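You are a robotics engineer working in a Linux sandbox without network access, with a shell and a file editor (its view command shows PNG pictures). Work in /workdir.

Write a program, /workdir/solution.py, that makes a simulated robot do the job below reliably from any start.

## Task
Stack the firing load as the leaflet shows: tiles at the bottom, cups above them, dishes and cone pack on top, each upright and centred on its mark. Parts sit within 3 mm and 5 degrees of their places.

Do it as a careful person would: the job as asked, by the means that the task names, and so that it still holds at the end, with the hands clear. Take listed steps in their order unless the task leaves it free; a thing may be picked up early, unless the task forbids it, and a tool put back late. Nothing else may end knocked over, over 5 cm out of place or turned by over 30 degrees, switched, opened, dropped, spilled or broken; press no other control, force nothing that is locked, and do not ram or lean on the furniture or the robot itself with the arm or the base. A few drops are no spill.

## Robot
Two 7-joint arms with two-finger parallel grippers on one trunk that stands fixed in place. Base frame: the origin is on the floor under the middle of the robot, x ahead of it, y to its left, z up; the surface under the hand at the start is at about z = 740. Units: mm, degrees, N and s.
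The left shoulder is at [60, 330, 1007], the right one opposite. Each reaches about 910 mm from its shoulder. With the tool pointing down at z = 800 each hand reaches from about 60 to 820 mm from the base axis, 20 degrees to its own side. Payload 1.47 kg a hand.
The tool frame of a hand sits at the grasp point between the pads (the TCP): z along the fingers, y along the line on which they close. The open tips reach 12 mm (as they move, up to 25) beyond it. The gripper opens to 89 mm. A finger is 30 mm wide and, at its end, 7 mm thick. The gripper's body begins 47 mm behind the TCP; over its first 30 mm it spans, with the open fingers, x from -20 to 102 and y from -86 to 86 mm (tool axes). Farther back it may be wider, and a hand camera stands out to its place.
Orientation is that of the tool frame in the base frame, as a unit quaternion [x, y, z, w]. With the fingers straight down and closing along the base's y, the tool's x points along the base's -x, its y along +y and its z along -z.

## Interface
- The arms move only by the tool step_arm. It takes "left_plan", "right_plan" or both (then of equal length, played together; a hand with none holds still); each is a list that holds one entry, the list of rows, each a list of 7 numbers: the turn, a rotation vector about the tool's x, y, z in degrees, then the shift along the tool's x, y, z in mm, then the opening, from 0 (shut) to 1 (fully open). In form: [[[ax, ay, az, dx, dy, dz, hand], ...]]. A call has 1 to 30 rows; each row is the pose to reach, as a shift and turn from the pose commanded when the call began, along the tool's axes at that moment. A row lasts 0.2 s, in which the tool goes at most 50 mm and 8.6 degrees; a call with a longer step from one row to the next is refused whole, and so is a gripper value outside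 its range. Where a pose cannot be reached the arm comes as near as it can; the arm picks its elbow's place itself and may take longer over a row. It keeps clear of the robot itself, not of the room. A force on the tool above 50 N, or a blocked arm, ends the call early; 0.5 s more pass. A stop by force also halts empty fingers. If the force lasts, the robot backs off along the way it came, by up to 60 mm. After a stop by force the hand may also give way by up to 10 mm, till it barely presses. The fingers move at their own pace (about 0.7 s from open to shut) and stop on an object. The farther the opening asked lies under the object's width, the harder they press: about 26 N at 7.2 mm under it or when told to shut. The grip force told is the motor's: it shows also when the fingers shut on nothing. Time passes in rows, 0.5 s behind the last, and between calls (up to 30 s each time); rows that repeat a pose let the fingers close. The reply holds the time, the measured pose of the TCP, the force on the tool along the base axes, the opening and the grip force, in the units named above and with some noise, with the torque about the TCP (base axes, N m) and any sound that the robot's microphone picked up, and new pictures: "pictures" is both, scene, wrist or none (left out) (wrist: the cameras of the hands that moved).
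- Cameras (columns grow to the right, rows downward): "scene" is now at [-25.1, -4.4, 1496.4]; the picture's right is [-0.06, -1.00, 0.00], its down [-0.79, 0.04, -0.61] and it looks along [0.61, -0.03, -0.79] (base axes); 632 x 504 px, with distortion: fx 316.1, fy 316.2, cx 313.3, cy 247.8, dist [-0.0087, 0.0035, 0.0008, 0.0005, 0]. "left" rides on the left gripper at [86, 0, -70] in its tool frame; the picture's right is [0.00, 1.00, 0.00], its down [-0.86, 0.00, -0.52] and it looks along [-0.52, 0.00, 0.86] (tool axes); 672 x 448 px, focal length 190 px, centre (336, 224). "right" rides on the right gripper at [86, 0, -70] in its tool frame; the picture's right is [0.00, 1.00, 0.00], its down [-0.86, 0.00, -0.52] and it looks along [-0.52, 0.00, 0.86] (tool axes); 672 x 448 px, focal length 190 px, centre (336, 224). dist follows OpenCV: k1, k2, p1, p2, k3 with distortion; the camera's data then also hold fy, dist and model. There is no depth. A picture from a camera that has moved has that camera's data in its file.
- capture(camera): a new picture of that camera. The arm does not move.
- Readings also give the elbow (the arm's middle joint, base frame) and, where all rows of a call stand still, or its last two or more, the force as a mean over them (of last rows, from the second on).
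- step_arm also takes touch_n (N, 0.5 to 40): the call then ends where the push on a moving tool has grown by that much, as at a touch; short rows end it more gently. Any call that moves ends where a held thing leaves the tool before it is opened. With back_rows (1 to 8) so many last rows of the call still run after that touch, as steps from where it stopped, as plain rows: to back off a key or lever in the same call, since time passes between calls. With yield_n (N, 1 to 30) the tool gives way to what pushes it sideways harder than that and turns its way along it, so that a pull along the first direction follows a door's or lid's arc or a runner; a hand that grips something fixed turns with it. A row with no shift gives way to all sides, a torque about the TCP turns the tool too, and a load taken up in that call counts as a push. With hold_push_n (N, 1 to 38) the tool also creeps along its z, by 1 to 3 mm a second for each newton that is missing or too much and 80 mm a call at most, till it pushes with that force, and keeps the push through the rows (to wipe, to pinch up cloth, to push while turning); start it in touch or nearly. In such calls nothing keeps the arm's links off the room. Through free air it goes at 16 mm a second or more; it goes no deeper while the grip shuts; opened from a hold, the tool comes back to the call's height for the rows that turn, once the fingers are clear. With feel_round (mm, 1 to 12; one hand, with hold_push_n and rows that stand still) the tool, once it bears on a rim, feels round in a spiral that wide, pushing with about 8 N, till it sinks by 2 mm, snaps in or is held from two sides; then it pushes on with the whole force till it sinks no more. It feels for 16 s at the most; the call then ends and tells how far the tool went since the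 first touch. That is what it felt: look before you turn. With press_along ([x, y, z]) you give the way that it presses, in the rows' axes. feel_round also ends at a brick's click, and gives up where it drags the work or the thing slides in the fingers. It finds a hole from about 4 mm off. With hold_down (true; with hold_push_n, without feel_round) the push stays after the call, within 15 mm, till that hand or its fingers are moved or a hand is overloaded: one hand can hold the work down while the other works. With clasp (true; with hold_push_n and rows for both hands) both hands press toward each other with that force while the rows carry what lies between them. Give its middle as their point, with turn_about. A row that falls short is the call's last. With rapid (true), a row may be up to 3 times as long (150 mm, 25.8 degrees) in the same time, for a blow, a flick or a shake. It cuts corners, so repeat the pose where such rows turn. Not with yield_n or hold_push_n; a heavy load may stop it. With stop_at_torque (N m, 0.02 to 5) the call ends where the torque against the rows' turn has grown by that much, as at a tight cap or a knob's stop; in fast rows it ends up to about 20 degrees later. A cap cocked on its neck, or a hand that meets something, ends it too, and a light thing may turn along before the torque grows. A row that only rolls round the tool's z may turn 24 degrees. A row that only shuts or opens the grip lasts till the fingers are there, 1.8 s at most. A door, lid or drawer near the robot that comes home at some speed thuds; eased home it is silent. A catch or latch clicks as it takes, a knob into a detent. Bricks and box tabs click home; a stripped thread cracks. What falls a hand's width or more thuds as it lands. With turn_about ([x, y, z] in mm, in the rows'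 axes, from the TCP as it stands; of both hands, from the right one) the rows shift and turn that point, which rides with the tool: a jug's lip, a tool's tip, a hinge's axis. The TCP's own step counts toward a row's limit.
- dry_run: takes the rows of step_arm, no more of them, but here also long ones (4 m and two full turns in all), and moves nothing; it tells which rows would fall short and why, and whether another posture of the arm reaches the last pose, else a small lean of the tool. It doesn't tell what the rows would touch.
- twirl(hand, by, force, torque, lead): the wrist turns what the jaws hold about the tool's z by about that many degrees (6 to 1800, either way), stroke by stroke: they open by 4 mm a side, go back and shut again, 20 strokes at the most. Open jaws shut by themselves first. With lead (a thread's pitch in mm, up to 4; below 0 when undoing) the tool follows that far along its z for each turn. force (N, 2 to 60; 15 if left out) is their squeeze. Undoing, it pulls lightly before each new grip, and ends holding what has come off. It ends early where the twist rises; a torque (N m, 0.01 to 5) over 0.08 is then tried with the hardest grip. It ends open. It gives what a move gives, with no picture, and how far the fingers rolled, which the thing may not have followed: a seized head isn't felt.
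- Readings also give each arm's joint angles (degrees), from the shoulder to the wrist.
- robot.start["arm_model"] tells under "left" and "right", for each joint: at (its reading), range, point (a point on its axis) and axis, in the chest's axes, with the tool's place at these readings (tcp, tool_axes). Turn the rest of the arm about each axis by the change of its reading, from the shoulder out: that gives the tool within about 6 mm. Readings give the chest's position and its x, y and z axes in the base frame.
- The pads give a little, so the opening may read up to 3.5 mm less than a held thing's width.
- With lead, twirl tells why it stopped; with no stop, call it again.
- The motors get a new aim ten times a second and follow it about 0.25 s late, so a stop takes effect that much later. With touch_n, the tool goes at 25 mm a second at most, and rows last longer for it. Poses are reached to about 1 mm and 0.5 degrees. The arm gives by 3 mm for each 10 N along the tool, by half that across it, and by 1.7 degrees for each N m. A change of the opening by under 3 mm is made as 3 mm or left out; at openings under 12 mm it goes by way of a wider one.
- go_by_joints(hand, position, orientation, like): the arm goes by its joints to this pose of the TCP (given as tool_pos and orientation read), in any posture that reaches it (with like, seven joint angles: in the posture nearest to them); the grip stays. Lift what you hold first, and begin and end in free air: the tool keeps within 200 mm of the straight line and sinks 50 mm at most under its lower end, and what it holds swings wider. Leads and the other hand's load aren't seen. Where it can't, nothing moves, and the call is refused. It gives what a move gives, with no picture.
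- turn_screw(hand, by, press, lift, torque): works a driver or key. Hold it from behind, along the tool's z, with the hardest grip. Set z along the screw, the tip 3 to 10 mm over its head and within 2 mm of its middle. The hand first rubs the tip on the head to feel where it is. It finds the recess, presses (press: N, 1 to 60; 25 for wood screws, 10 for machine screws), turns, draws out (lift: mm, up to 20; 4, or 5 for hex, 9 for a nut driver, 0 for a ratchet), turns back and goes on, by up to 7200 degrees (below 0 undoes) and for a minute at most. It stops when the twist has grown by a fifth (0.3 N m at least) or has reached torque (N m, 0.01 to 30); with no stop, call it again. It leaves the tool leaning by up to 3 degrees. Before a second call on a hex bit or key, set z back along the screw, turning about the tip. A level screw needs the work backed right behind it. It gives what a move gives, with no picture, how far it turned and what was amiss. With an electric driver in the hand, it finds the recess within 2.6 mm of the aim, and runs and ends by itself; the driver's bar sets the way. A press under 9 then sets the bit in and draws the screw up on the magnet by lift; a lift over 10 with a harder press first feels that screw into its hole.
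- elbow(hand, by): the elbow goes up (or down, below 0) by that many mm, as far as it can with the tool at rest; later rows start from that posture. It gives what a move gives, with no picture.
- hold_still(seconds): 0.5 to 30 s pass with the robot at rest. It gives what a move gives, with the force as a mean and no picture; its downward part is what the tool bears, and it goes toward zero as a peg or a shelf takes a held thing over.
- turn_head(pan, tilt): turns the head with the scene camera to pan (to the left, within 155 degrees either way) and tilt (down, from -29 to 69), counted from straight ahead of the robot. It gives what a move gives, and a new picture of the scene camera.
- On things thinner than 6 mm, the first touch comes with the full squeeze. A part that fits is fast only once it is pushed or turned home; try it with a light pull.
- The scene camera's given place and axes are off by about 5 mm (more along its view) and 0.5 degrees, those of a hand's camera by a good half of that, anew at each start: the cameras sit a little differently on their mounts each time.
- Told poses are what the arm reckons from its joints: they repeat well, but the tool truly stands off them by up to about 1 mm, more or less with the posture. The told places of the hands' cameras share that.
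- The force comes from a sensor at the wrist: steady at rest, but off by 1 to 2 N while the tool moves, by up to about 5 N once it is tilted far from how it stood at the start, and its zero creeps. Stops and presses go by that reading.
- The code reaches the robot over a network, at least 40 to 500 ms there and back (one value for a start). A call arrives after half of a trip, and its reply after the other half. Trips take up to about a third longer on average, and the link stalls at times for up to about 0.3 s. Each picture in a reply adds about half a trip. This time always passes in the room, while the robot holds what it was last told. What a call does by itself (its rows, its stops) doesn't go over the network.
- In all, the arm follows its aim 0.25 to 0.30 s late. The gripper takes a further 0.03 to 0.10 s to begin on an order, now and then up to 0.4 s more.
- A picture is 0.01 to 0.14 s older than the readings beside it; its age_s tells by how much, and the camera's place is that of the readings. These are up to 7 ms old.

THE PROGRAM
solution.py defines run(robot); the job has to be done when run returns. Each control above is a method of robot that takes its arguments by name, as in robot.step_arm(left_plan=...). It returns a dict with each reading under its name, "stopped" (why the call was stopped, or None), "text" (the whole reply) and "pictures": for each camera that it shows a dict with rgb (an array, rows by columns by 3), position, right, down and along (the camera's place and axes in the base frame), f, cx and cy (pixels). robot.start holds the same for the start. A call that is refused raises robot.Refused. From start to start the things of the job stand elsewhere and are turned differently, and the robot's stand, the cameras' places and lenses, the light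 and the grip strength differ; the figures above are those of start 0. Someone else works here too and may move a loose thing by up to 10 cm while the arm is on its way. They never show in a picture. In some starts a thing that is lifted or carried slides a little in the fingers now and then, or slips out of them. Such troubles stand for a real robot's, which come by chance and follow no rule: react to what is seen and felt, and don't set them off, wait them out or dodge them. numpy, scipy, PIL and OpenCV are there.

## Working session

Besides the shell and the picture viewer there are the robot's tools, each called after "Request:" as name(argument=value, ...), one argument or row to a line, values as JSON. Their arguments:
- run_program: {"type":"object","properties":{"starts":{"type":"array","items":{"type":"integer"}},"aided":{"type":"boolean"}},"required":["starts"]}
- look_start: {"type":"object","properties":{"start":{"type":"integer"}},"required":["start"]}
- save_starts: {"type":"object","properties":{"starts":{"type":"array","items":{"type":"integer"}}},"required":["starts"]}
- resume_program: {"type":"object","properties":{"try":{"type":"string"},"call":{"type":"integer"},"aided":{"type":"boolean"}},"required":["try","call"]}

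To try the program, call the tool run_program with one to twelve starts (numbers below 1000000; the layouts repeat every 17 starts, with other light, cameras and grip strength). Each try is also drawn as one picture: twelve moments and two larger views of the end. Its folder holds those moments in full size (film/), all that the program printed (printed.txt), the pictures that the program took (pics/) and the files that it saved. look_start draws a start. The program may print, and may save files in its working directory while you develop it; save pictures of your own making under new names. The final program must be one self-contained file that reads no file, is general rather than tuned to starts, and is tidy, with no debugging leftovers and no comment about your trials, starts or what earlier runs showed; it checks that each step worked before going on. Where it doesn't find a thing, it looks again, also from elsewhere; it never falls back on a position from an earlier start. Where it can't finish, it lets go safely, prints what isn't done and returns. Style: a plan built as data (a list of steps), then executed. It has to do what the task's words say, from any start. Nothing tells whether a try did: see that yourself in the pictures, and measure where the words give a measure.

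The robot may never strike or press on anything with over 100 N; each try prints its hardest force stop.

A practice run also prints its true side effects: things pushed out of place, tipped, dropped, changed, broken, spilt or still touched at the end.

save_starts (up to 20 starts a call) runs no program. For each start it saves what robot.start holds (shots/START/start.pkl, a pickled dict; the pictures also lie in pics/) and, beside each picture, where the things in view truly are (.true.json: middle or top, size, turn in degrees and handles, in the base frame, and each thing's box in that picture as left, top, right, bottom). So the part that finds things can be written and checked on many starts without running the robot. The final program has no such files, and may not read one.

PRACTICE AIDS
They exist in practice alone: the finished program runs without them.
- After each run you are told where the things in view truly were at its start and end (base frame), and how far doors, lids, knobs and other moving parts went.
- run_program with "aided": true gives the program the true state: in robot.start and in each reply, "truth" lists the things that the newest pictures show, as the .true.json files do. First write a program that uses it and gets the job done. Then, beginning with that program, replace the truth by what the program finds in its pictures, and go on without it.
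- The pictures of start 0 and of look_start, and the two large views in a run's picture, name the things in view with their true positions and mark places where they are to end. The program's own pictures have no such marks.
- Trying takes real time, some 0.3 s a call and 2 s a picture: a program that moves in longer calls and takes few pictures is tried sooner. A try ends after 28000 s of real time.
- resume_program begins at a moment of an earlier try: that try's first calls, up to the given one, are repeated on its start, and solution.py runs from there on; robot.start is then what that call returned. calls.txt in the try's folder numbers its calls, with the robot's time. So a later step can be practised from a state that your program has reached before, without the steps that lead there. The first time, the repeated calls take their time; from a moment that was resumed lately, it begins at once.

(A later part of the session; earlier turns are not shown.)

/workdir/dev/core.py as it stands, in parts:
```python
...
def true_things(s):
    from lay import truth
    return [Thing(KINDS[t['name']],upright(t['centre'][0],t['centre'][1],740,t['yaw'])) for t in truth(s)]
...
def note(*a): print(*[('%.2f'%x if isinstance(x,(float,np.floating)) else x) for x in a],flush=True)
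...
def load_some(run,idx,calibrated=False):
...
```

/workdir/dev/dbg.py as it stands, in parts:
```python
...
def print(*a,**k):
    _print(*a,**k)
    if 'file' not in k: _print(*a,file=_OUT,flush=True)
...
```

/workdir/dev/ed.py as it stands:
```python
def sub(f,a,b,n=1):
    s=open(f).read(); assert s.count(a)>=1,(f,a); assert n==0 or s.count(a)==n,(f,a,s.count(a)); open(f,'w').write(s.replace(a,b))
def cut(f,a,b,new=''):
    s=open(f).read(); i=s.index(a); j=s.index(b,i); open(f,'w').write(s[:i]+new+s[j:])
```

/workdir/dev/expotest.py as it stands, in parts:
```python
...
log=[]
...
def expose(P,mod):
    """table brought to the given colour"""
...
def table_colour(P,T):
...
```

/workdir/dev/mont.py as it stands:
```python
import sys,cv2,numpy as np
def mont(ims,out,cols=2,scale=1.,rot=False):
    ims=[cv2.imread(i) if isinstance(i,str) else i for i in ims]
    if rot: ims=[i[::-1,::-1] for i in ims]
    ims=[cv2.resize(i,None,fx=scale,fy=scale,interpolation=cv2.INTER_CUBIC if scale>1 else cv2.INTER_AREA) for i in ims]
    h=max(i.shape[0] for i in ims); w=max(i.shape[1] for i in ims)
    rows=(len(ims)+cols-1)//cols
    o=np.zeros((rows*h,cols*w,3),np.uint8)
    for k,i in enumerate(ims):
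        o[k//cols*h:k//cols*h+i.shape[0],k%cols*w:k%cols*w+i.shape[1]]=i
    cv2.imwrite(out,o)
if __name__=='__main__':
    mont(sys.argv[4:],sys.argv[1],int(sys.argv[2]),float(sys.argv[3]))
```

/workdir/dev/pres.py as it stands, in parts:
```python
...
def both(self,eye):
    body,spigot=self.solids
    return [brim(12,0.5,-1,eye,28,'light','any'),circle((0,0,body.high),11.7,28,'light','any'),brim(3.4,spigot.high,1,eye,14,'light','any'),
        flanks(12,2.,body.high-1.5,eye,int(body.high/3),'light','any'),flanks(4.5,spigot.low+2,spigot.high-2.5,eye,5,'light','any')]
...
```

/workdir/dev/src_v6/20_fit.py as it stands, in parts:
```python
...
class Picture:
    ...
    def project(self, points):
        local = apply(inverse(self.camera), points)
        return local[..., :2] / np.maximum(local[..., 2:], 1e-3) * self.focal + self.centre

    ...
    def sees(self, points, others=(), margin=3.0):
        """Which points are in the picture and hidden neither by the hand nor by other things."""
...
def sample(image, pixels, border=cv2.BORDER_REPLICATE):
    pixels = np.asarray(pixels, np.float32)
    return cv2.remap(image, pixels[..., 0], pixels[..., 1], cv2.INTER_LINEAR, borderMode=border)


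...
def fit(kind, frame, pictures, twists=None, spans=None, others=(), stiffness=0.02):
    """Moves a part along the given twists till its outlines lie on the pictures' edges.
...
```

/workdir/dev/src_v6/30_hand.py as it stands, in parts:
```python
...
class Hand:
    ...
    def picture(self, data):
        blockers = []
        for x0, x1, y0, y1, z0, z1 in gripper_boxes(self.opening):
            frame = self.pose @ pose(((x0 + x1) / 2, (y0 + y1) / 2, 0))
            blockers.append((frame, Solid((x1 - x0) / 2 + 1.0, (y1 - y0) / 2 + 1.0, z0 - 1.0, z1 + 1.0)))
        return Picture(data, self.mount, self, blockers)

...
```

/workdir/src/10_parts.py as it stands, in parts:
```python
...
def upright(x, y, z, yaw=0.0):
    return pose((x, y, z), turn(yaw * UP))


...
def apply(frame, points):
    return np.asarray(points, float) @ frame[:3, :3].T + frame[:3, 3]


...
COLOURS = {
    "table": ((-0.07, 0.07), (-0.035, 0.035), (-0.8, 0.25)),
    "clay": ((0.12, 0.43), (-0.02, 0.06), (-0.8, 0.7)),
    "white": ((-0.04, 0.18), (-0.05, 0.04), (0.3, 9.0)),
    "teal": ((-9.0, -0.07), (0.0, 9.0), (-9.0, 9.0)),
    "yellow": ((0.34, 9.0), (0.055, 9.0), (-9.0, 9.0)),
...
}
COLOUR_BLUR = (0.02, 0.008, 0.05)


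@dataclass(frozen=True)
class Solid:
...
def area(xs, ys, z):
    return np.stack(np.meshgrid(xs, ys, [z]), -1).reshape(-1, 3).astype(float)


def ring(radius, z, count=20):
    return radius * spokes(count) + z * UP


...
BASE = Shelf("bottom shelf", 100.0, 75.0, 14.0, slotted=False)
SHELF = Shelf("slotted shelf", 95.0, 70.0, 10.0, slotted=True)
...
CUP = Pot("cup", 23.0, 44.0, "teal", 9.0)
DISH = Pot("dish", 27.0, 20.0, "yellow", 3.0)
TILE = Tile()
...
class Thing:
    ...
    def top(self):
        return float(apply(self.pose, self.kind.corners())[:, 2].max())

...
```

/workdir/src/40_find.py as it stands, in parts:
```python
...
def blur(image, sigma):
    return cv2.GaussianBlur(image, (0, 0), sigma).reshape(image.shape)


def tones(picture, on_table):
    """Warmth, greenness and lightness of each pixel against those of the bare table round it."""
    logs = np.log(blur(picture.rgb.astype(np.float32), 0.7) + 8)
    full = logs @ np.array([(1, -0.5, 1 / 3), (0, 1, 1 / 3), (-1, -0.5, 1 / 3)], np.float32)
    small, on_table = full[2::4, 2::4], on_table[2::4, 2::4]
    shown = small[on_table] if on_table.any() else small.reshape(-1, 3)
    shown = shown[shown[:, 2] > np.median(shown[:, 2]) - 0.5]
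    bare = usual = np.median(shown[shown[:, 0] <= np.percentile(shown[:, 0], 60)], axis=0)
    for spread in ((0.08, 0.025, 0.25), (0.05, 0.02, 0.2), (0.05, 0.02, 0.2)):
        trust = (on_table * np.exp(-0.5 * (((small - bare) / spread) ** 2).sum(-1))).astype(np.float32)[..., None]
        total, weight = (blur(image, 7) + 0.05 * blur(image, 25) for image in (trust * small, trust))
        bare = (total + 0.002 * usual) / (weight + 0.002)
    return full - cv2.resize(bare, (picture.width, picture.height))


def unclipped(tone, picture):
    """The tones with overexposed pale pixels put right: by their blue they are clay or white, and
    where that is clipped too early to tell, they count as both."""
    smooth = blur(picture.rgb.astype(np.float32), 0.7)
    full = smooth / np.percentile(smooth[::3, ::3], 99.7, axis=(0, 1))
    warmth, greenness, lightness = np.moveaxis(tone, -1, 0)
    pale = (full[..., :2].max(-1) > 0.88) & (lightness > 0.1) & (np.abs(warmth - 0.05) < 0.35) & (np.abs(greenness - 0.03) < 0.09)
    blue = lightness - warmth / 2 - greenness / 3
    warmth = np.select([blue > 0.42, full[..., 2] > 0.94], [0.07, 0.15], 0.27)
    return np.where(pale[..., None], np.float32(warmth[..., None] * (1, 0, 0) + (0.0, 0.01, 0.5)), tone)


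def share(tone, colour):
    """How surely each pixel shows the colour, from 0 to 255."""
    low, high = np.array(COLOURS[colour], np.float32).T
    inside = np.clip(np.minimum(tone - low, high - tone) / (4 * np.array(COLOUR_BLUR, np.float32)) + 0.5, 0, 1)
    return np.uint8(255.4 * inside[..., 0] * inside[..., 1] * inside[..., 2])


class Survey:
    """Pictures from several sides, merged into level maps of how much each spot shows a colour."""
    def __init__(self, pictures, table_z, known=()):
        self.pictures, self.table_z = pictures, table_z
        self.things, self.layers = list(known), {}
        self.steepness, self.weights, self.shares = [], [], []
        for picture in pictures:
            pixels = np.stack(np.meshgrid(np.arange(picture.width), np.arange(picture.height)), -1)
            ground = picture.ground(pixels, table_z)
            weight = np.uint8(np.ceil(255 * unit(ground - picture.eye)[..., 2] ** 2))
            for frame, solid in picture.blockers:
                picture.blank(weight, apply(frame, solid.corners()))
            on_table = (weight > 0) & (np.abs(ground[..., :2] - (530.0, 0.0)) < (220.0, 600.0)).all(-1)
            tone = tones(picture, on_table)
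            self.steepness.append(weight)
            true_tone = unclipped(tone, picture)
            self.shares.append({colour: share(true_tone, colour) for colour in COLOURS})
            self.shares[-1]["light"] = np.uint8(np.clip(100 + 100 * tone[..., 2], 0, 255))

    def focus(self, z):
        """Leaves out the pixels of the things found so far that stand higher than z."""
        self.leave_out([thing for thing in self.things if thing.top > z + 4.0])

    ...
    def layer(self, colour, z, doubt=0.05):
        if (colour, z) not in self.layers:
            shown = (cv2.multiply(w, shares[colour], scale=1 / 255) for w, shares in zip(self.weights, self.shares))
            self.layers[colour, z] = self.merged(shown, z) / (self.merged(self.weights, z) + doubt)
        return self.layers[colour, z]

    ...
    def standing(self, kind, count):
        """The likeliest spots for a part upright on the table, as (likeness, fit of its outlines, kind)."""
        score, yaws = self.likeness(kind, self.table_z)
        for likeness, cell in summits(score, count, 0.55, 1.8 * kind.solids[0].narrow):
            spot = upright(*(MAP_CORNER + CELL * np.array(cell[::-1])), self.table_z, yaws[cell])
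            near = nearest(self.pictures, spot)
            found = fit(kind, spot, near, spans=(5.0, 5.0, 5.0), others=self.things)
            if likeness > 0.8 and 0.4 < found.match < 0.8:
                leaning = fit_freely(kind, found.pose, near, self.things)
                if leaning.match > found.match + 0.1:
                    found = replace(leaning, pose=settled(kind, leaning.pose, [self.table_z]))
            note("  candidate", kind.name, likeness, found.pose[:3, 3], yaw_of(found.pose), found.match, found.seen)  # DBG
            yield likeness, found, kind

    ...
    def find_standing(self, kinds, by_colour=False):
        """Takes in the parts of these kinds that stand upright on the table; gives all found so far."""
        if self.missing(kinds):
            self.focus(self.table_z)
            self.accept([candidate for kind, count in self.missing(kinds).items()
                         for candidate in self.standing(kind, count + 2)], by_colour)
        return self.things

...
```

```bash
cd /workdir && export OMP_NUM_THREADS=1 && cat > dev/layers.py <<'E'
import sys; sys.path.insert(0,'/workdir/dev')
from core import *
import expotest as X
run=sys.argv[2]
P,H=load_some(run,range(12)); s=int(run.split('start')[-1]); T=true_things(s%17)
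X.TABLE=X.table_colour(P,T); X.expose(P,sys.argv[1])
import core; core.note=lambda *a:print(*[np.round(x,2) if not isinstance(x,str) else x for x in a])
S=Survey(P,740.); S.find_standing((BASE,SHELF),True)
S.things=[]; S.focus(740.)
im=np.dstack([S.layer(c,750.) for c in ('white','table','clay')])
im=np.uint8(255*np.clip(im,0,1)).transpose(1,0,2)[::-1,::-1][100:]
ims=[cv2.resize(im,None,fx=2,fy=2)]
for i in map(int,sys.argv[3:]):
    sh=S.shares[i]; ims.append(np.hstack([np.dstack([sh[c] for c in('white','table','clay')]),P[i].rgb[:,:,::-1]])[:330][::-1,::-1])
o=np.zeros((sum(i.shape[0] for i in ims),1440,3),np.uint8); y=0
for i in ims: o[y:y+i.shape[0],:i.shape[1]]=i; y+=i.shape[0]
cv2.imwrite('dev/a.png',o)
E
python3 dev/layers.py none runs/029_start90001 2 5
```

```text
  candidate bottom shelf 0.71 [ 702.39 -313.02  740.  ] -100.15 0.23 5.43
  candidate bottom shelf 0.66 [638.07 -93.59 740.  ] -91.44 0.4 5.77
  candidate bottom shelf 0.57 [888.67  78.51 740.  ] 90.15 0.25 5.3
  candidate slotted shelf 0.84 [ 700.36 -316.39  740.  ] -98.57 0.39 5.6
  candidate slotted shelf 0.65 [715.13 207.91 740.  ] -75.68 0.34 5.49
```

View /workdir/dev/a.png

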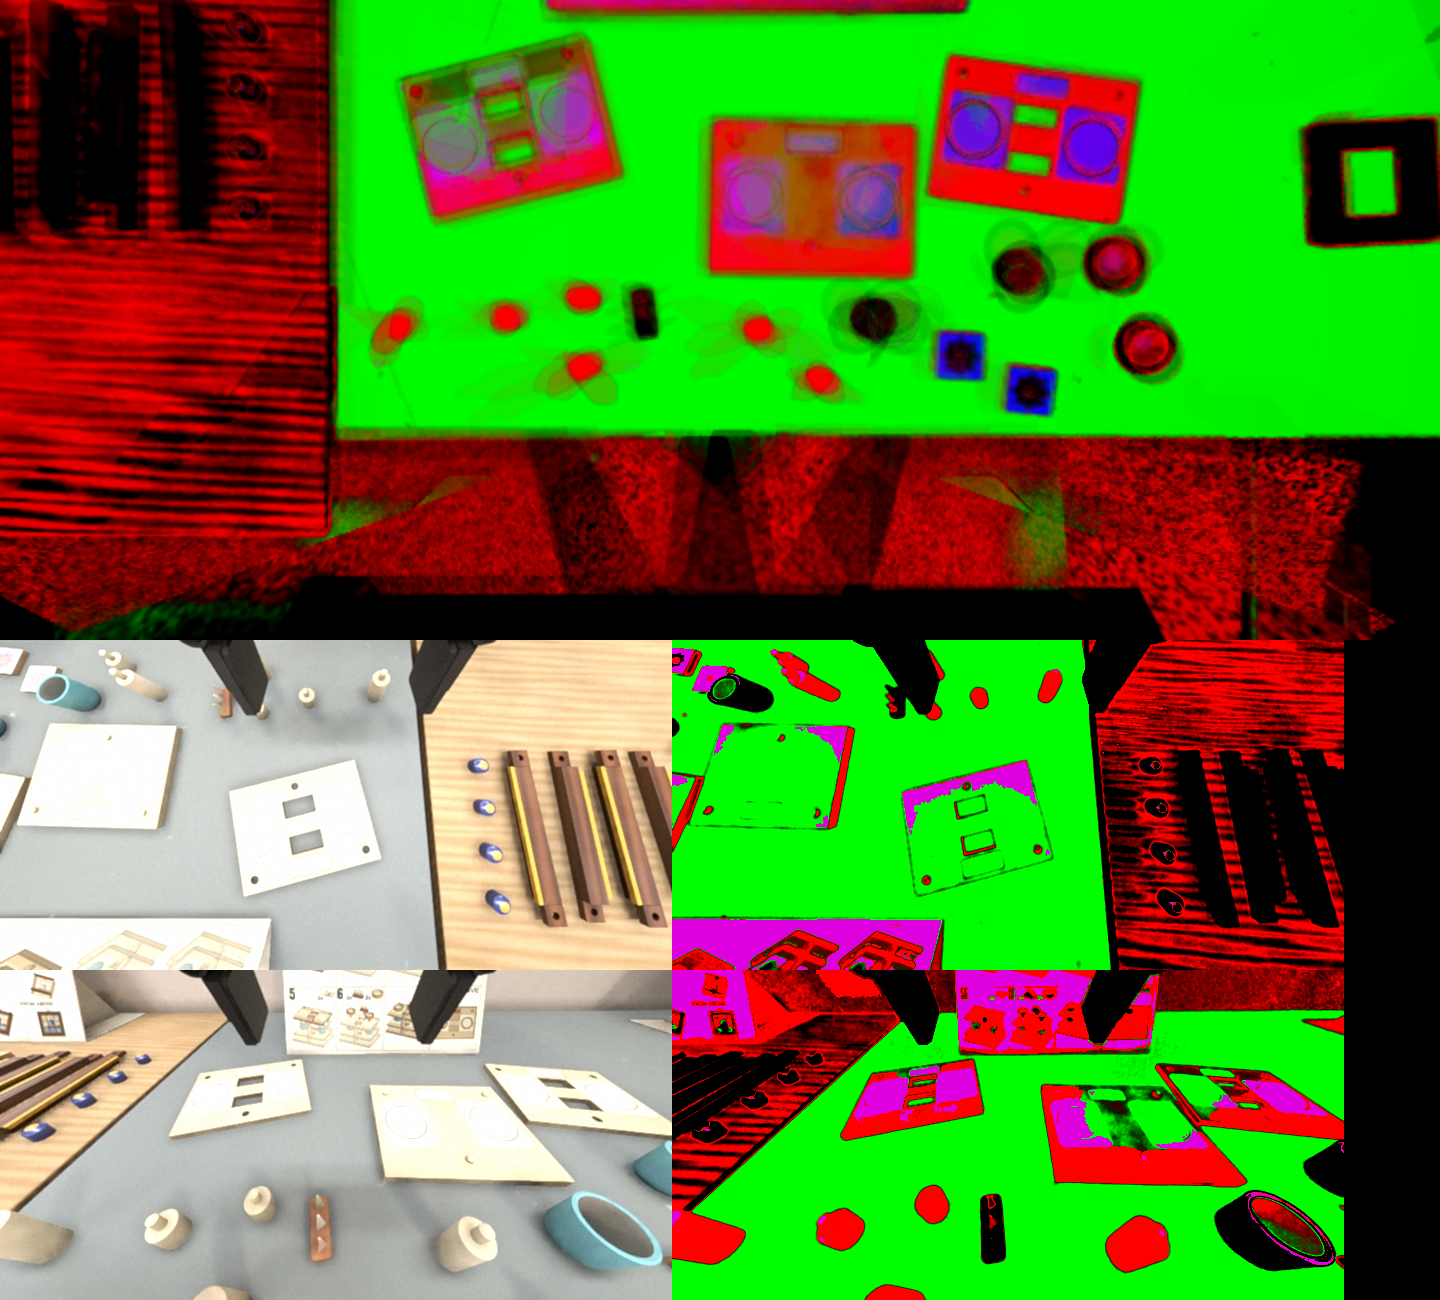

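```bash
cd /workdir && cat > /tmp/e.py <<'E'
import sys; sys.path.insert(0,'dev')
from ed import *
F='src/40_find.py'
cut(F,'def tones(picture, on_table):','    small, on_table =','''def tones(rgb, on_table):
    """Warmth, greenness and lightness of each pixel against those of the bare table round it."""
    full = np.log(rgb + 8) @ np.array([(1, -0.5, 1 / 3), (0, 1, 1 / 3), (-1, -0.5, 1 / 3)], np.float32)
''')
sub(F,'cv2.resize(bare, (picture.width, picture.height))','cv2.resize(bare, rgb.shape[1::-1])')
cut(F,'def unclipped(tone, picture):','def share(','''def unclipped(tone, fill):
    """The tones with overexposed pale pixels put right: by their blue they are clay or white, and
    where that is clipped too early to tell, they count as both.  A channel's fill is 1 at its top."""
    warmth, greenness, lightness = np.moveaxis(tone, -1, 0)
    pale = (lightness > 0.05) & (np.abs(warmth - 0.05) < 0.35) & (np.abs(greenness - 0.03) < 0.09)
    blue = lightness - warmth / 2 - greenness / 3
    warmth = np.select([blue > 0.42, fill[..., 2] > 0.94], [0.07, 0.15], 0.27)
    righted = np.float32(warmth[..., None] * (1, 0, 0) + (0.0, 0.01, 0.5))
    return np.where((pale & (fill[..., :2].max(-1) > 0.9))[..., None], righted, tone)


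''')
sub(F,'''            tone = tones(picture, on_table)
            self.steepness.append(weight)
            true_tone = unclipped(tone, picture)
            self.shares.append({colour: share(true_tone, colour) for colour in COLOURS})
            self.shares[-1]["light"] = np.uint8(np.clip(100 + 100 * tone[..., 2], 0, 255))
''','''            rgb = blur(picture.rgb.astype(np.float32), 0.7)
            fill = rgb / np.percentile(rgb[::3, ::3], 99.7, axis=(0, 1))
            tone = tones(rgb, on_table & (fill.max(-1) < 0.93))
            light, tone = np.uint8(np.clip(100 + 100 * tone[..., 2], 0, 255)), unclipped(tone, fill)
            self.steepness.append(weight)
            self.shares.append({"light": light, **{colour: share(tone, colour) for colour in COLOURS}})
''')
# either way round
sub(F,'''            found = fit(kind, spot, near, spans=(5.0, 5.0, 5.0), others=self.things)
''','''            found = fit(kind, spot, near, spans=(5.0, 5.0, 5.0), others=self.things)
            if isinstance(kind, Shelf):
                # In glare its colours don't tell which way round it lies; its outlines do.
                reverse = fit(kind, found.pose @ upright(0, 0, 0, 180.0), near, others=self.things)
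                note("  reverse", kind.name, found.match, reverse.match)  # DBG
                found = reverse if reverse.match > found.match + 0.03 else found
''')
E
python3 /tmp/e.py; export OMP_NUM_THREADS=1; python3 dev/layers.py none runs/029_start90001 2 5; python3 dev/expotest.py none runs/029_start90001
```

```text
  reverse bottom shelf 0.4 0.34
  candidate bottom shelf 0.91 [638.07 -93.59 740.  ] -91.44 0.4 5.77
  reverse bottom shelf 0.23 0.26
  candidate bottom shelf 0.75 [ 702.39 -313.02  740.  ] -100.15 0.23 5.43
  reverse bottom shelf 0.12 0.13
  candidate bottom shelf 0.65 [718.55 212.71 740.  ] -76.36 0.12 5.31
  reverse slotted shelf 0.39 0.36
  candidate slotted shelf 0.88 [ 700.36 -316.39  740.  ] -98.57 0.39 5.6
  reverse slotted shelf 0.34 0.3
  candidate slotted shelf 0.83 [715.13 207.91 740.  ] -75.68 0.34 5.49
== 90001 z 740.4 [] 16  worst [1.25 0.83] rows 27 bulk 8905
    bott 0.92+0.97/0.99 slot 0.91+0.80/ shor 1.05+0.90/1.33 tall 0.95+0.92/1.16 tile 0.88+0.94/ cup 0.93+0.96/ dish 1.13+0.84/ cone 1.08+0.94/1.39
```

View /workdir/dev/a.png

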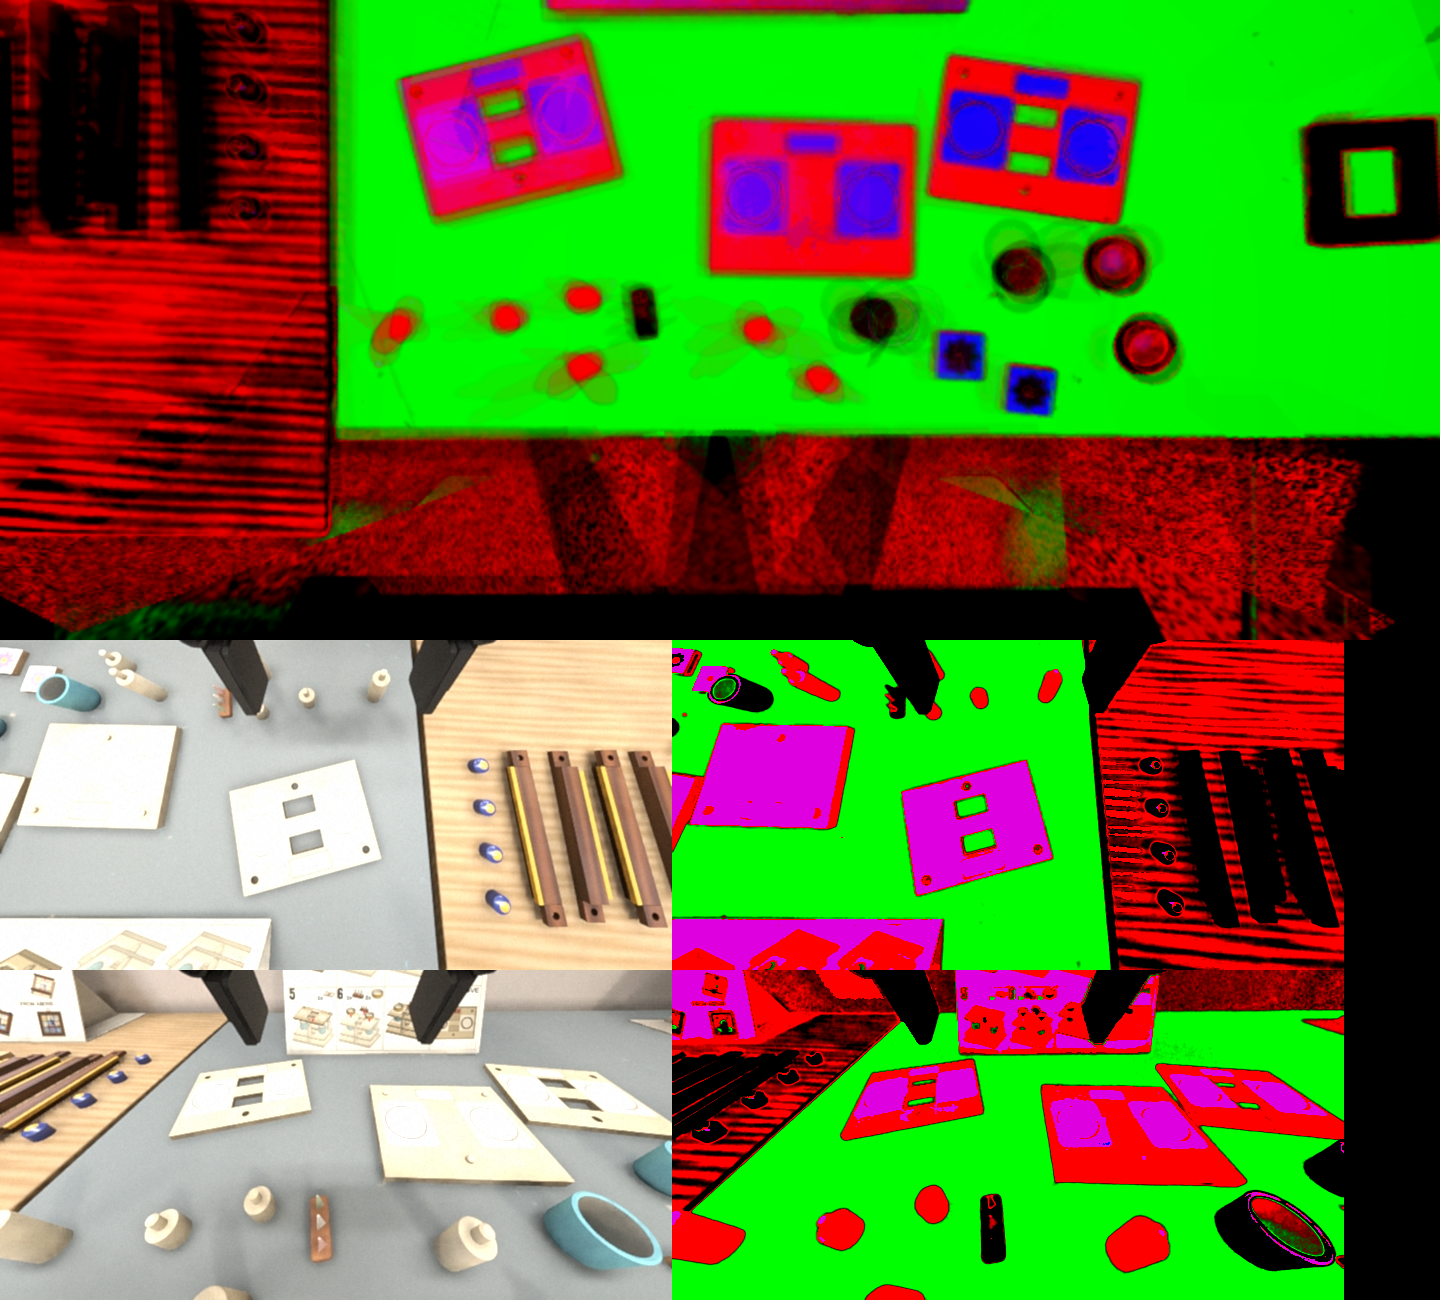

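```bash
cd /workdir && python3 - <<'E'
import sys; sys.path.insert(0,'dev')
from ed import *
sub('src/40_find.py','reverse.match > found.match + 0.03 else','reverse.match > max(found.match + 0.03, 0.6) else')
E
export OMP_NUM_THREADS=1; R="$(ls -d runs/010_* runs/011_* | tr '\n' ' ')"; echo $R | wc -w
(python3 dev/expotest.py 208,208,204 $R > /tmp/o1.txt 2>&1; python3 dev/expotest.py 187,150,120 $R > /tmp/o3.txt 2>&1 ) & (python3 dev/expotest.py none $R > /tmp/o2.txt 2>&1; python3 dev/expotest.py 120,168,187 $R > /tmp/o4.txt 2>&1); wait; cat /tmp/o1.txt; for f in 2 3 4; do echo; echo o$f; grep == /tmp/o$f.txt; done
```

```text
16
Still running in the background as job /tmp/bash_jobs.1000/68269e6ad96a (pid 388).
```

```bash
cat /tmp/bash_jobs.1000/68269e6ad96a/rc; cat /tmp/o1.txt; for f in 2 3 4; do echo; echo o$f; grep == /tmp/o$f.txt; done; ps aux | grep expotest | head
```

```text
0
== 1 z 740.9 [] 13 MORE worst [2.48 0.62] rows 28 bulk 9738
    bott 0.86+0.71/0.91 slot 0.88+0.75/0.72 shor 0.92+0.85/1.34 tall 0.65+0.87/ tile None/ cup 0.78+0.72/ dish 0.63+0.62/ cone 1.01+0.91/1.10
== 2 z 741.6 [] 12 MORE worst [1.23 0.5 ] rows 26 bulk 10483
    bott 0.87+0.65/0.93 slot 0.84+0.47/0.78 shor 0.99+0.80/1.26 tall 0.89+0.77/1.26 tile None/ cup 0.67+0.69/ dish 0.77+0.55/0.85 cone 0.93+0.83/0.95
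== 3 FAIL Setback('the bottom shelf is not to be seen')
== 3 z 741.2 [] 9 MORE worst [1.02 0.51] rows 23 bulk 22064
    bott 0.87+0.50/0.95 slot 0.85+0.44/0.68 shor 0.89+0.81/1.37 tall 0.86+0.70/1.18 tile None/ cup 0.71+0.55/ dish 0.77+0.47/ cone 0.98+0.80/1.46
== 5 FAIL Setback('the bottom shelf is not to be seen')
== 5 z 742.3 [('cone pack', 2)] 2 MORE worst [2.45 0.25] rows 16 bulk 37424
    bott 0.87+0.44/0.89 slot 0.84+0.29/0.73 shor 0.88+0.54/1.06 tall 0.78+0.39/0.96 tile None/ cup 0.61+0.56/ dish 0.60+0.51/ cone 0.94+0.82/1.23
== 10 z 741.0 [] 12 MORE worst [1.6 0.3] rows 28 bulk 5018
    bott 0.88+0.86/0.91 slot 0.91+0.74/0.79 shor 0.77+0.85/1.35 tall 0.84+0.82/1.31 tile None/ cup 0.67+0.60/ dish 0.89+0.52/0.83 cone 1.01+0.83/1.17
== 11 z 740.8 [] 12 MORE worst [2.08 0.64] rows 23 bulk 9517
    bott 0.88+0.69/0.90 slot 0.82+0.56/0.69 shor 0.90+0.75/1.30 tall 0.70+0.90/1.26 tile None/ cup 0.58+0.78/ dish 0.90+0.68/ cone 1.01+0.84/1.13
== 12 z 739.6 [] 12 MORE worst [2.28 0.83] rows 23 bulk 8744
    bott 0.87+0.84/0.92 slot 0.86+0.68/0.76 shor 0.98+0.81/1.31 tall 0.80+0.81/1.18 tile None/ cup 0.62+0.63/ dish 0.79+0.62/0.69 cone 1.09+0.78/1.21
== 13 z 741.2 [] 9 MORE worst [2.16 0.32] rows 21 bulk 9257
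    bott 0.85+0.68/0.98 slot 0.82+0.58/0.74 shor 0.95+0.71/1.26 tall 0.77+0.68/1.22 tile None/ cup None/ dish 0.61+0.53/0.85 cone 0.96+0.69/1.48
== 14 z 740.8 [] 11 MORE worst [2.12 0.23] rows 26 bulk 5223
    bott 0.89+0.72/0.91 slot 0.87+0.73/ shor 0.85+0.84/1.27 tall 0.90+0.80/1.20 tile None/ cup 0.71+0.66/ dish 0.81+0.56/ cone 1.06+0.73/1.28
== 15 z 740.2 [] 12 MORE worst [1.54 0.43] rows 24 bulk 7492
    bott 0.85+0.92/0.94 slot 0.81+0.80/0.72 shor 0.92+0.87/1.25 tall 0.81+0.81/1.21 tile None/ cup 0.56+0.69/ dish 0.67+0.56/ cone 0.85+0.63/1.47
== 16 z 740.7 [] 14 MORE worst [1.27 0.49] rows 25 bulk 6249
    bott 0.86+1.00/0.90 slot 0.84+0.89/0.68 shor 1.00+0.92/1.39 tall 0.80+0.88/1.01 tile None/ cup 0.68+0.71/ dish 0.92+0.60/ cone 1.05+0.96/1.09
== 4 FAIL Setback('the bottom shelf is not to be seen')
== 4 z 740.5 [] 11 MORE worst [2.32 0.49] rows 25 bulk 13837
    bott 0.88+0.54/0.87 slot 0.87+0.55/0.70 shor 0.98+0.84/1.38 tall 0.74+0.76/1.08 tile None/ cup 0.73+0.61/ dish 0.88+0.75/ cone 1.05+0.88/
== 6 FAIL Setback('the bottom shelf is not to be seen')
== 6 z 740.2 [] 10 MORE worst [1.74 0.36] rows 18 bulk 25050
    bott 0.86+0.53/0.90 slot 0.89+0.43/0.75 shor 0.79+0.72/1.20 tall 0.58+0.75/1.24 tile None/ cup 0.57+0.63/ dish 1.01+0.53/0.85 cone 1.05+0.88/1.22
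== 7 z 740.7 [] 11 MORE worst [1.02 0.26] rows 28 bulk 11528
    bott 0.86+0.88/0.95 slot 0.83+0.81/0.77 shor 0.74+0.90/1.27 tall 0.59+0.90/1.25 tile None/ cup 0.60+0.65/ dish 0.77+0.56/0.72 cone 0.92+0.81/1.54
== 8 z 740.3 [] 12 MORE worst [1.63 0.21] rows 19 bulk 9514
    bott 0.85+0.91/0.89 slot 0.84+0.82/ shor 0.98+0.81/1.30 tall 0.58+0.86/1.12 tile None/ cup 0.59+0.63/ dish 0.63+0.62/ cone 1.02+0.89/1.50
== 9 z 740.2 [] 12 MORE worst [1.62 0.67] rows 24 bulk 9054
    bott 0.86+0.95/0.86 slot 0.86+0.95/0.73 shor 0.92+0.92/1.31 tall 0.79+0.87/1.10 tile None/ cup 0.66+0.68/ dish 0.64+0.61/0.75 cone 0.99+0.75/1.06

o2
== 1 z 740.5 [] 16  worst [1.45 0.48] rows 28 bulk 7308
== 2 z 741.0 [] 16  worst [1.65 0.53] rows 26 bulk 3290
== 3 z 740.4 [] 16  worst [1.15 0.85] rows 26 bulk 8905
== 5 z 740.9 [] 16  worst [2.3 0.5] rows 24 bulk 12090
== 10 z 740.5 [] 16  worst [2.19 0.46] rows 28 bulk 1781
== 11 z 740.4 [] 16  worst [1.61 0.68] rows 23 bulk 3085
== 12 z 740.0 [] 16  worst [1.01 0.62] rows 25 bulk 6422
== 13 z 740.7 [] 16  worst [1.96 0.48] rows 24 bulk 5470
== 14 z 740.3 [] 16  worst [1.74 0.63] rows 26 bulk 2535
== 15 z 740.0 [] 16  worst [0.97 0.47] rows 24 bulk 5388
== 16 z 740.6 [] 16  worst [1.31 0.49] rows 25 bulk 3449
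== 4 z 740.2 [] 16  worst [2.05 0.53] rows 25 bulk 3018
== 6 z 739.7 [] 16  worst [1.33 0.42] rows 26 bulk 3433
== 7 z 740.4 [] 16  worst [1.03 0.4 ] rows 28 bulk 6436
== 8 z 740.2 [] 16  worst [1.32 0.72] rows 25 bulk 7331
== 9 z 740.2 [] 16  worst [1.59 0.42] rows 24 bulk 6384

o3
== 1 z 741.2 [] 15 MORE worst [1.72 0.57] rows 9 bulk 7874
== 2 FAIL UnboundLocalError("cannot access local variable 'step' where it is not associated with a value")
== 2 z 740.0 [] 0  worst [0 0] rows None bulk 0
== 3 FAIL UnboundLocalError("cannot access local variable 'step' where it is not associated with a value")
== 3 z 740.0 [] 0  worst [0 0] rows None bulk 0
== 5 FAIL UnboundLocalError("cannot access local variable 'step' where it is not associated with a value")
== 5 z 740.0 [] 0  worst [0 0] rows None bulk 0
== 10 FAIL UnboundLocalError("cannot access local variable 'step' where it is not associated with a value")
== 10 z 740.0 [] 0  worst [0 0] rows None bulk 0
== 11 FAIL UnboundLocalError("cannot access local variable 'step' where it is not associated with a value")
== 11 z 740.0 [] 0  worst [0 0] rows None bulk 0
== 12 FAIL UnboundLocalError("cannot access local variable 'step' where it is not associated with a value")
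== 12 z 740.0 [] 0  worst [0 0] rows None bulk 0
== 13 FAIL UnboundLocalError("cannot access local variable 'step' where it is not associated with a value")
== 13 z 740.0 [] 0  worst [0 0] rows None bulk 0
== 14 FAIL UnboundLocalError("cannot access local variable 'step' where it is not associated with a value")
== 14 z 740.0 [] 0  worst [0 0] rows None bulk 0
== 15 FAIL UnboundLocalError("cannot access local variable 'step' where it is not associated with a value")
== 15 z 740.0 [] 0  worst [0 0] rows None bulk 0
== 16 FAIL UnboundLocalError("cannot access local variable 'step' where it is not associated with a value")
== 16 z 740.0 [] 0  worst [0 0] rows None bulk 0
== 4 FAIL UnboundLocalError("cannot access local variable 'step' where it is not associated with a value")
== 4 z 740.0 [] 0  worst [0 0] rows None bulk 0
== 6 FAIL UnboundLocalError("cannot access local variable 'step' where it is not associated with a value")
== 6 z 740.0 [] 0  worst [0 0] rows None bulk 0
== 7 FAIL UnboundLocalError("cannot access local variable 'step' where it is not associated with a value")
== 7 z 740.0 [] 0  worst [0 0] rows None bulk 0
== 8 FAIL UnboundLocalError("cannot access local variable 'step' where it is not associated with a value")
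== 8 z 740.0 [] 0  worst [0 0] rows None bulk 0
== 9 FAIL UnboundLocalError("cannot access local variable 'step' where it is not associated with a value")
== 9 z 740.0 [] 0  worst [0 0] rows None bulk 0

o4
== 1 z 740.6 [] 16  worst [1.42 0.5 ] rows 28 bulk 7320
== 2 FAIL UnboundLocalError("cannot access local variable 'step' where it is not associated with a value")
== 2 z 740.0 [] 0  worst [0 0] rows None bulk 0
== 3 FAIL UnboundLocalError("cannot access local variable 'step' where it is not associated with a value")
== 3 z 740.0 [] 0  worst [0 0] rows None bulk 0
== 5 FAIL UnboundLocalError("cannot access local variable 'step' where it is not associated with a value")
== 5 z 740.0 [] 0  worst [0 0] rows None bulk 0
== 10 FAIL UnboundLocalError("cannot access local variable 'step' where it is not associated with a value")
== 10 z 740.0 [] 0  worst [0 0] rows None bulk 0
== 11 z 740.5 [] 16  worst [1.99 0.64] rows 23 bulk 3137
== 12 z 740.0 [] 16  worst [1.09 0.75] rows 25 bulk 6468
== 13 FAIL UnboundLocalError("cannot access local variable 'step' where it is not associated with a value")
== 13 z 740.0 [] 0  worst [0 0] rows None bulk 0
== 14 z 740.4 [] 16  worst [1.6  0.66] rows 8 bulk 2596
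== 15 z 739.9 [] 16  worst [1.01 0.51] rows 18 bulk 5350
== 16 FAIL UnboundLocalError("cannot access local variable 'step' where it is not associated with a value")
== 16 z 740.0 [] 0  worst [0 0] rows None bulk 0
== 4 z 740.2 [] 16  worst [2.13 0.49] rows 25 bulk 3028
== 6 FAIL UnboundLocalError("cannot access local variable 'step' where it is not associated with a value")
== 6 z 740.0 [] 0  worst [0 0] rows None bulk 0
== 7 FAIL UnboundLocalError("cannot access local variable 'step' where it is not associated with a value")
== 7 z 740.0 [] 0  worst [0 0] rows None bulk 0
== 8 FAIL UnboundLocalError("cannot access local variable 'step' where it is not associated with a value")
== 8 z 740.0 [] 0  worst [0 0] rows None bulk 0
== 9 FAIL UnboundLocalError("cannot access local variable 'step' where it is not associated with a value")
== 9 z 740.0 [] 0  worst [0 0] rows None bulk 0
agent      540  0.0  0.0   4320  2636 ?        S    21:28   0:00 grep expotest
```

```bash
cd /workdir && cat > /tmp/e.py <<'E'
import sys; sys.path.insert(0,'dev')
from ed import *
F='src/40_find.py'
sub(F,'np.log(rgb + 8) @ np.array([(1, -0.5, 1 / 3), (0, 1, 1 / 3), (-1, -0.5, 1 / 3)], np.float32)','np.log(rgb + 8) @ TO_TONE')
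cut(F,'def unclipped(tone, fill):','def share(','''def colour_shares(tone, clipped):
    """How surely each pixel shows each colour, from 0 to 255, and its lightness.  An overexposed
    channel only tells a least value; such a pixel counts as each of the bright colours that fits."""
    shares = {colour: share(tone, colour) for colour in COLOURS}
    glaring = clipped.any(-1)
    logs, fitting = tone[glaring] @ np.linalg.inv(TO_TONE), {}
    for colour, usual in BRIGHT_COLOURS.items():
        excess = logs - usual
        least = np.maximum(excess.max(1), -0.14)
        most = np.minimum(np.where(clipped[glaring], np.inf, excess).min(1), 0.06)
        fitting[colour] = np.clip(2.5 - (least - most) / 0.05, 0, 1)
    rest = 1 - np.max(list(fitting.values()), axis=0)
    for colour, image in shares.items():
        image[glaring] = rest * image[glaring] + 255 * fitting.get(colour, 0.0)
    return {**shares, "light": np.uint8(np.clip(100 + 100 * tone[..., 2], 0, 255))}


''')
cut(F,'            fill = rgb / np.percentile','\n    def focus','''            fill = rgb / np.percentile(rgb[::3, ::3], 99.5, axis=(0, 1))
            self.steepness.append(weight)
            self.shares.append(colour_shares(tones(rgb, on_table & (fill.max(-1) < 0.95)), fill > 0.965))
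''')
P='src/10_parts.py'
sub(P,'''COLOUR_BLUR = (0.02, 0.008, 0.05)
''','''COLOUR_BLUR = (0.02, 0.008, 0.05)
TO_TONE = np.array([(1, -0.5, 1 / 3), (0, 1, 1 / 3), (-1, -0.5, 1 / 3)], np.float32)
BRIGHT_COLOURS = {"clay": (0.48, 0.39, 0.23), "white": (0.62, 0.59, 0.54)}     # red, green and blue, likewise
''')
sub(P,'"white": ((-0.04, 0.18)','"white": ((-0.15, 0.18)')
E
python3 /tmp/e.py; export OMP_NUM_THREADS=1; R="runs/010_start2 runs/010_start3 runs/011_start13 runs/011_start6"; ls -d $R
(python3 dev/expotest.py 195,195,192 $R > /tmp/o1.txt 2>&1; python3 dev/expotest.py 187,150,120 $R > /tmp/o3.txt 2>&1 ) & (python3 dev/expotest.py none runs/023_start121 runs/023_start122 runs/029_start326 runs/029_start90001 > /tmp/o2.txt 2>&1; python3 dev/expotest.py 120,168,187 $R > /tmp/o4.txt 2>&1); wait; for f in 1 2 3 4; do echo o$f; cat /tmp/o$f.txt; done
```

```text
runs/010_start2
runs/010_start3
runs/011_start13
runs/011_start6
o1
== 2 z 741.4 [] 13 MORE worst [1.37 0.57] rows 26 bulk 8544
    bott 0.97+0.78/0.95 slot 0.95+0.52/0.80 shor 1.04+0.79/1.36 tall 0.97+0.79/1.27 tile 0.57+0.90/ cup 1.13+0.75/ dish 0.92+0.64/0.88 cone 1.00+0.83/1.21
== 3 z 741.0 [] 14 MORE worst [1.13 0.55] rows 26 bulk 9989
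    bott 0.94+0.54/0.95 slot 0.95+0.52/0.74 shor 1.00+0.86/1.37 tall 0.94+0.77/1.18 tile 0.56+0.59/ cup 1.13+0.64/ dish 0.94+0.49/0.76 cone 1.05+0.83/1.42
== 13 z 741.0 [] 13 MORE worst [2.29 0.31] rows 22 bulk 7250
    bott 0.96+0.75/1.14 slot 0.88+0.66/0.78 shor 0.99+0.73/1.29 tall 0.88+0.71/1.22 tile None/ cup 1.04+0.57/ dish 0.81+0.50/0.80 cone 1.04+0.69/1.51
== 6 z 740.3 [] 14 MORE worst [1.46 0.55] rows 24 bulk 4732
    bott 0.97+0.60/0.95 slot 0.97+0.55/0.81 shor 0.81+0.84/1.30 tall 0.92+0.83/1.26 tile None/ cup 1.05+0.62/ dish 0.99+0.64/0.84 cone 1.06+0.92/1.41
o2
== 121 z 740.9 [] 16  worst [1.26 1.19] rows 26 bulk 3255
    bott 0.94+0.98/0.91 slot 0.93+0.87/0.94 shor 1.03+0.77/1.32 tall 0.82+0.88/1.18 tile 0.88+0.88/ cup 0.98+0.81/ dish 0.81+0.67/0.83 cone 0.97+0.82/0.97
== 122 z 739.9 [] 16  worst [1.75 0.62] rows 27 bulk 8799
    bott 0.95+0.96/0.97 slot 0.93+0.89/0.66 shor 1.03+0.87/1.31 tall 0.88+0.89/1.09 tile 0.95+0.92/ cup 1.06+0.85/ dish 1.07+0.77/ cone 1.06+0.86/1.20
== 326 z 740.5 [] 16  worst [1.9  0.58] rows 26 bulk 8772
    bott 0.95+0.99/0.93 slot 0.92+0.88/0.68 shor 1.06+0.91/1.32 tall 0.96+0.90/1.12 tile 0.97+0.97/ cup 1.09+0.92/ dish 1.06+0.76/0.78 cone 1.10+0.85/1.39
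== 90001 z 740.4 [] 16  worst [1.25 0.83] rows 27 bulk 8905
    bott 0.96+0.97/1.01 slot 0.95+0.80/0.69 shor 1.07+0.90/1.34 tall 0.96+0.92/1.16 tile 0.89+0.94/ cup 1.06+0.94/ dish 1.13+0.84/ cone 1.08+0.94/1.40
o3
== 2 z 741.2 [] 16  worst [1.74 0.54] rows 26 bulk 3295
    bott 0.97+0.99/0.99 slot 0.95+0.87/0.93 shor 1.03+0.81/1.35 tall 0.95+0.86/1.21 tile 0.56+1.00/ cup 1.13+0.57/ dish 1.00+0.82/0.90 cone 1.02+0.86/1.15
== 3 z 740.6 [] 14 MORE worst [1.28 0.84] rows 26 bulk 9984
    bott 0.94+0.94/0.96 slot 0.94+0.91/ shor 1.02+0.87/1.35 tall 0.95+0.81/1.16 tile 0.59+0.88/ cup 1.14+0.44/ dish 1.03+0.54/0.73 cone 1.07+0.95/1.35
== 13 z 740.8 [] 12 MORE worst [1.4  0.43] rows 24 bulk 7593
    bott 0.96+0.99/0.94 slot 0.81+0.98/0.74 shor 0.92+0.90/1.33 tall 0.92+0.84/1.25 tile None/ cup 1.11+0.48/ dish 0.91+0.70/ cone 1.09+0.90/1.49
== 6 z 739.9 [] 15 MORE worst [1.34 0.77] rows 26 bulk 4030
    bott 0.97+0.93/0.96 slot 0.92+0.94/0.88 shor 0.84+0.87/1.28 tall 0.94+0.88/1.20 tile 0.64+0.86/ cup 1.09+0.57/ dish 1.03+0.75/0.87 cone 1.08+0.93/1.07
o4
== 2 z 741.1 [] 16  worst [1.77 0.53] rows 26 bulk 3302
    bott 0.95+0.93/0.99 slot 0.95+0.62/0.85 shor 1.02+0.83/1.35 tall 0.95+0.84/1.29 tile 0.95+0.86/ cup 1.12+0.76/ dish 1.16+0.68/0.93 cone 1.03+0.83/0.96
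== 3 z 740.5 [] 16  worst [1.16 1.17] rows 26 bulk 8905
    bott 0.93+0.63/0.93 slot 0.91+0.70/ shor 1.03+0.90/1.35 tall 0.94+0.84/1.19 tile 0.96+0.77/ cup 1.08+0.76/ dish 1.14+0.58/ cone 1.09+0.89/1.44
== 13 z 740.9 [] 16  worst [1.92 0.41] rows 16 bulk 5495
    bott 0.94+0.92/1.16 slot 0.87+0.84/0.75 shor 0.93+0.89/1.34 tall 0.90+0.85/1.27 tile 0.91+0.75/ cup 1.05+0.77/ dish 1.10+0.62/0.73 cone 1.10+0.67/1.40
== 6 z 739.8 [] 16  worst [1.42 0.37] rows 26 bulk 3457
    bott 0.97+0.74/0.97 slot 0.97+0.75/0.80 shor 0.81+0.89/1.30 tall 0.94+0.88/1.20 tile 0.95+0.74/ cup 1.07+0.77/ dish 1.16+0.65/0.84 cone 1.07+0.91/1.06
```

```bash
cd /workdir && export OMP_NUM_THREADS=1 && grep -n "\.hand\b" src/20_fit.py src/40_find.py | head; cat > dev/pink.py <<'E'
import sys; sys.path.insert(0,'/workdir/dev')
from core import *
for run in sys.argv[1:]:
    P,H=load_some(run,range(12),not run.startswith('runs/029') and 'start121' not in run); s=int(run.split('start')[-1]); T=true_things(s%17)
    for h in('left','right'):
        V={}
        for p in P:
            if p.entry['hand']!=h: continue
            for t in T:
                if np.linalg.norm(p.eye-t.middle)>400: continue
                L={TILE:(('pink',ring(9.5,9.)),('tw',area((-18,18),(-18,18),9.)),('tab',ring(48.,0.))),CUP:(('teal',ring(21.2,44.)),),DISH:(('yel',ring(25.2,20.)),)}.get(t.kind,())
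                for c,pts in L:
                    q=apply(t.pose,pts); ok=p.sees(q,[o for o in T if o is not t])
                    if ok.any(): V.setdefault(c,[]).append(sample(p.rgb,p.project(q[ok])[None])[0])
        m={c:np.median(np.vstack(v),0) for c,v in V.items()}
        if 'tab' in m: print(s,h[0],*['%s %s'%(c,v.astype(int)) for c,v in m.items()],'pink logs',np.log((m['pink']+8)/(m['tab']+8)))
E
python3 dev/pink.py runs/010_start2 runs/010_start3 runs/011_start13 runs/011_start6 runs/023_start121 runs/023_start122 runs/029_start23 runs/029_start326 runs/029_start302 runs/029_start90001 runs/029_start341
```

```text
src/20_fit.py:25:        self.mount, self.hand, self.blockers = mount, hand, blockers
2 l pink [172 124 130] tw [157 147 138] tab [100  98  96] teal [ 99 133 138] pink logs [0.51 0.22 0.28]
2 r pink [191 134 147] tw [210 195 188] tab [109 108 108] teal [ 88 110 114] yel [149 122  77] pink logs [0.53 0.21 0.29]
3 l pink [178 138 154] tw [143 148 145] tab [104 112 111] teal [ 85 105 106] pink logs [0.5 0.2 0.3]
3 r pink [191 143 149] tw [199 194 183] tab [107 111 109] teal [ 89 109 109] yel [149 133  98] pink logs [0.55 0.23 0.3 ]
13 l pink [209 150 161] tw [230 222 204] tab [123 126 118] teal [102 119 111] pink logs [0.5  0.16 0.29]
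13 r teal [109 149 152] yel [174 152  90] tab [112 117 113] pink [200 146 161] tw [217 214 202] pink logs [0.55 0.21 0.33]
6 l pink [236 175 166] tw [226 208 184] tab [144 140 124] teal [115 134 121] yel [136 115  58] pink logs [0.47 0.21 0.28]
6 r tw [182 171 155] tab [120 118 108] teal [118 125 116] yel [135 125  96] pink [219 179 157] pink logs [0.57 0.39 0.36]
121 l pink [205 158 162] tw [210 212 202] tab [133 134 121] teal [124 140 129] pink logs [0.41 0.16 0.28]
121 r pink [239 187 188] tw [249 249 234] tab [151 153 142] teal [121 145 139] yel [197 177 106] pink logs [0.44 0.19 0.27]
122 l pink [188 191 238] tw [195 255 255] tab [118 163 181] teal [111 184 211] pink logs [0.44 0.15 0.26]
122 r pink [251 192 206] tw [255 255 254] tab [160 164 158] teal [137 169 166] yel [206 190 131] pink logs [0.43 0.15 0.25]
23 l pink [214 168 181] tw [168 168 165] tab [131 137 136] teal [133 140 142] yel [182 167 133] pink logs [0.47 0.2  0.27]
23 r tw [255 254 254] tab [154 161 162] teal [121 158 165] yel [190 178 114] pink [248 189 212] pink logs [0.45 0.15 0.25]
326 l pink [254 210 233] tw [255 255 255] tab [169 176 176] teal [163 222 229] pink logs [0.39 0.17 0.27]
326 r pink [234 193 222] tw [246 255 255] tab [145 165 169] teal [132 178 188] yel [216 216 160] pink logs [0.46 0.15 0.26]
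302 l pink [208 160 175] tw [217 219 210] tab [125 135 133] teal [113 110  89] pink logs [0.48 0.16 0.26]
302 r pink [251 205 223] tw [255 255 255] tab [162 169 167] teal [145 182 187] yel [211 191 135] pink logs [0.42 0.19 0.28]
90001 l pink [254 238 254] tw [237 237 235] tab [192 198 193] teal [167 191 188] pink logs [0.27 0.18 0.27]
90001 r pink [214 157 174] tw [238 231 221] tab [133 135 134] teal [115 140 143] yel [143 122  76] pink logs [0.46 0.14 0.25]
341 l pink [254 234 232] tw [242 236 228] tab [200 190 172] teal [141 165 156] pink logs [0.23 0.2  0.28]
341 r pink [226 160 163] tw [244 228 205] tab [136 132 123] teal [103 112 108] yel [168 142  95] pink logs [0.49 0.18 0.27]
```

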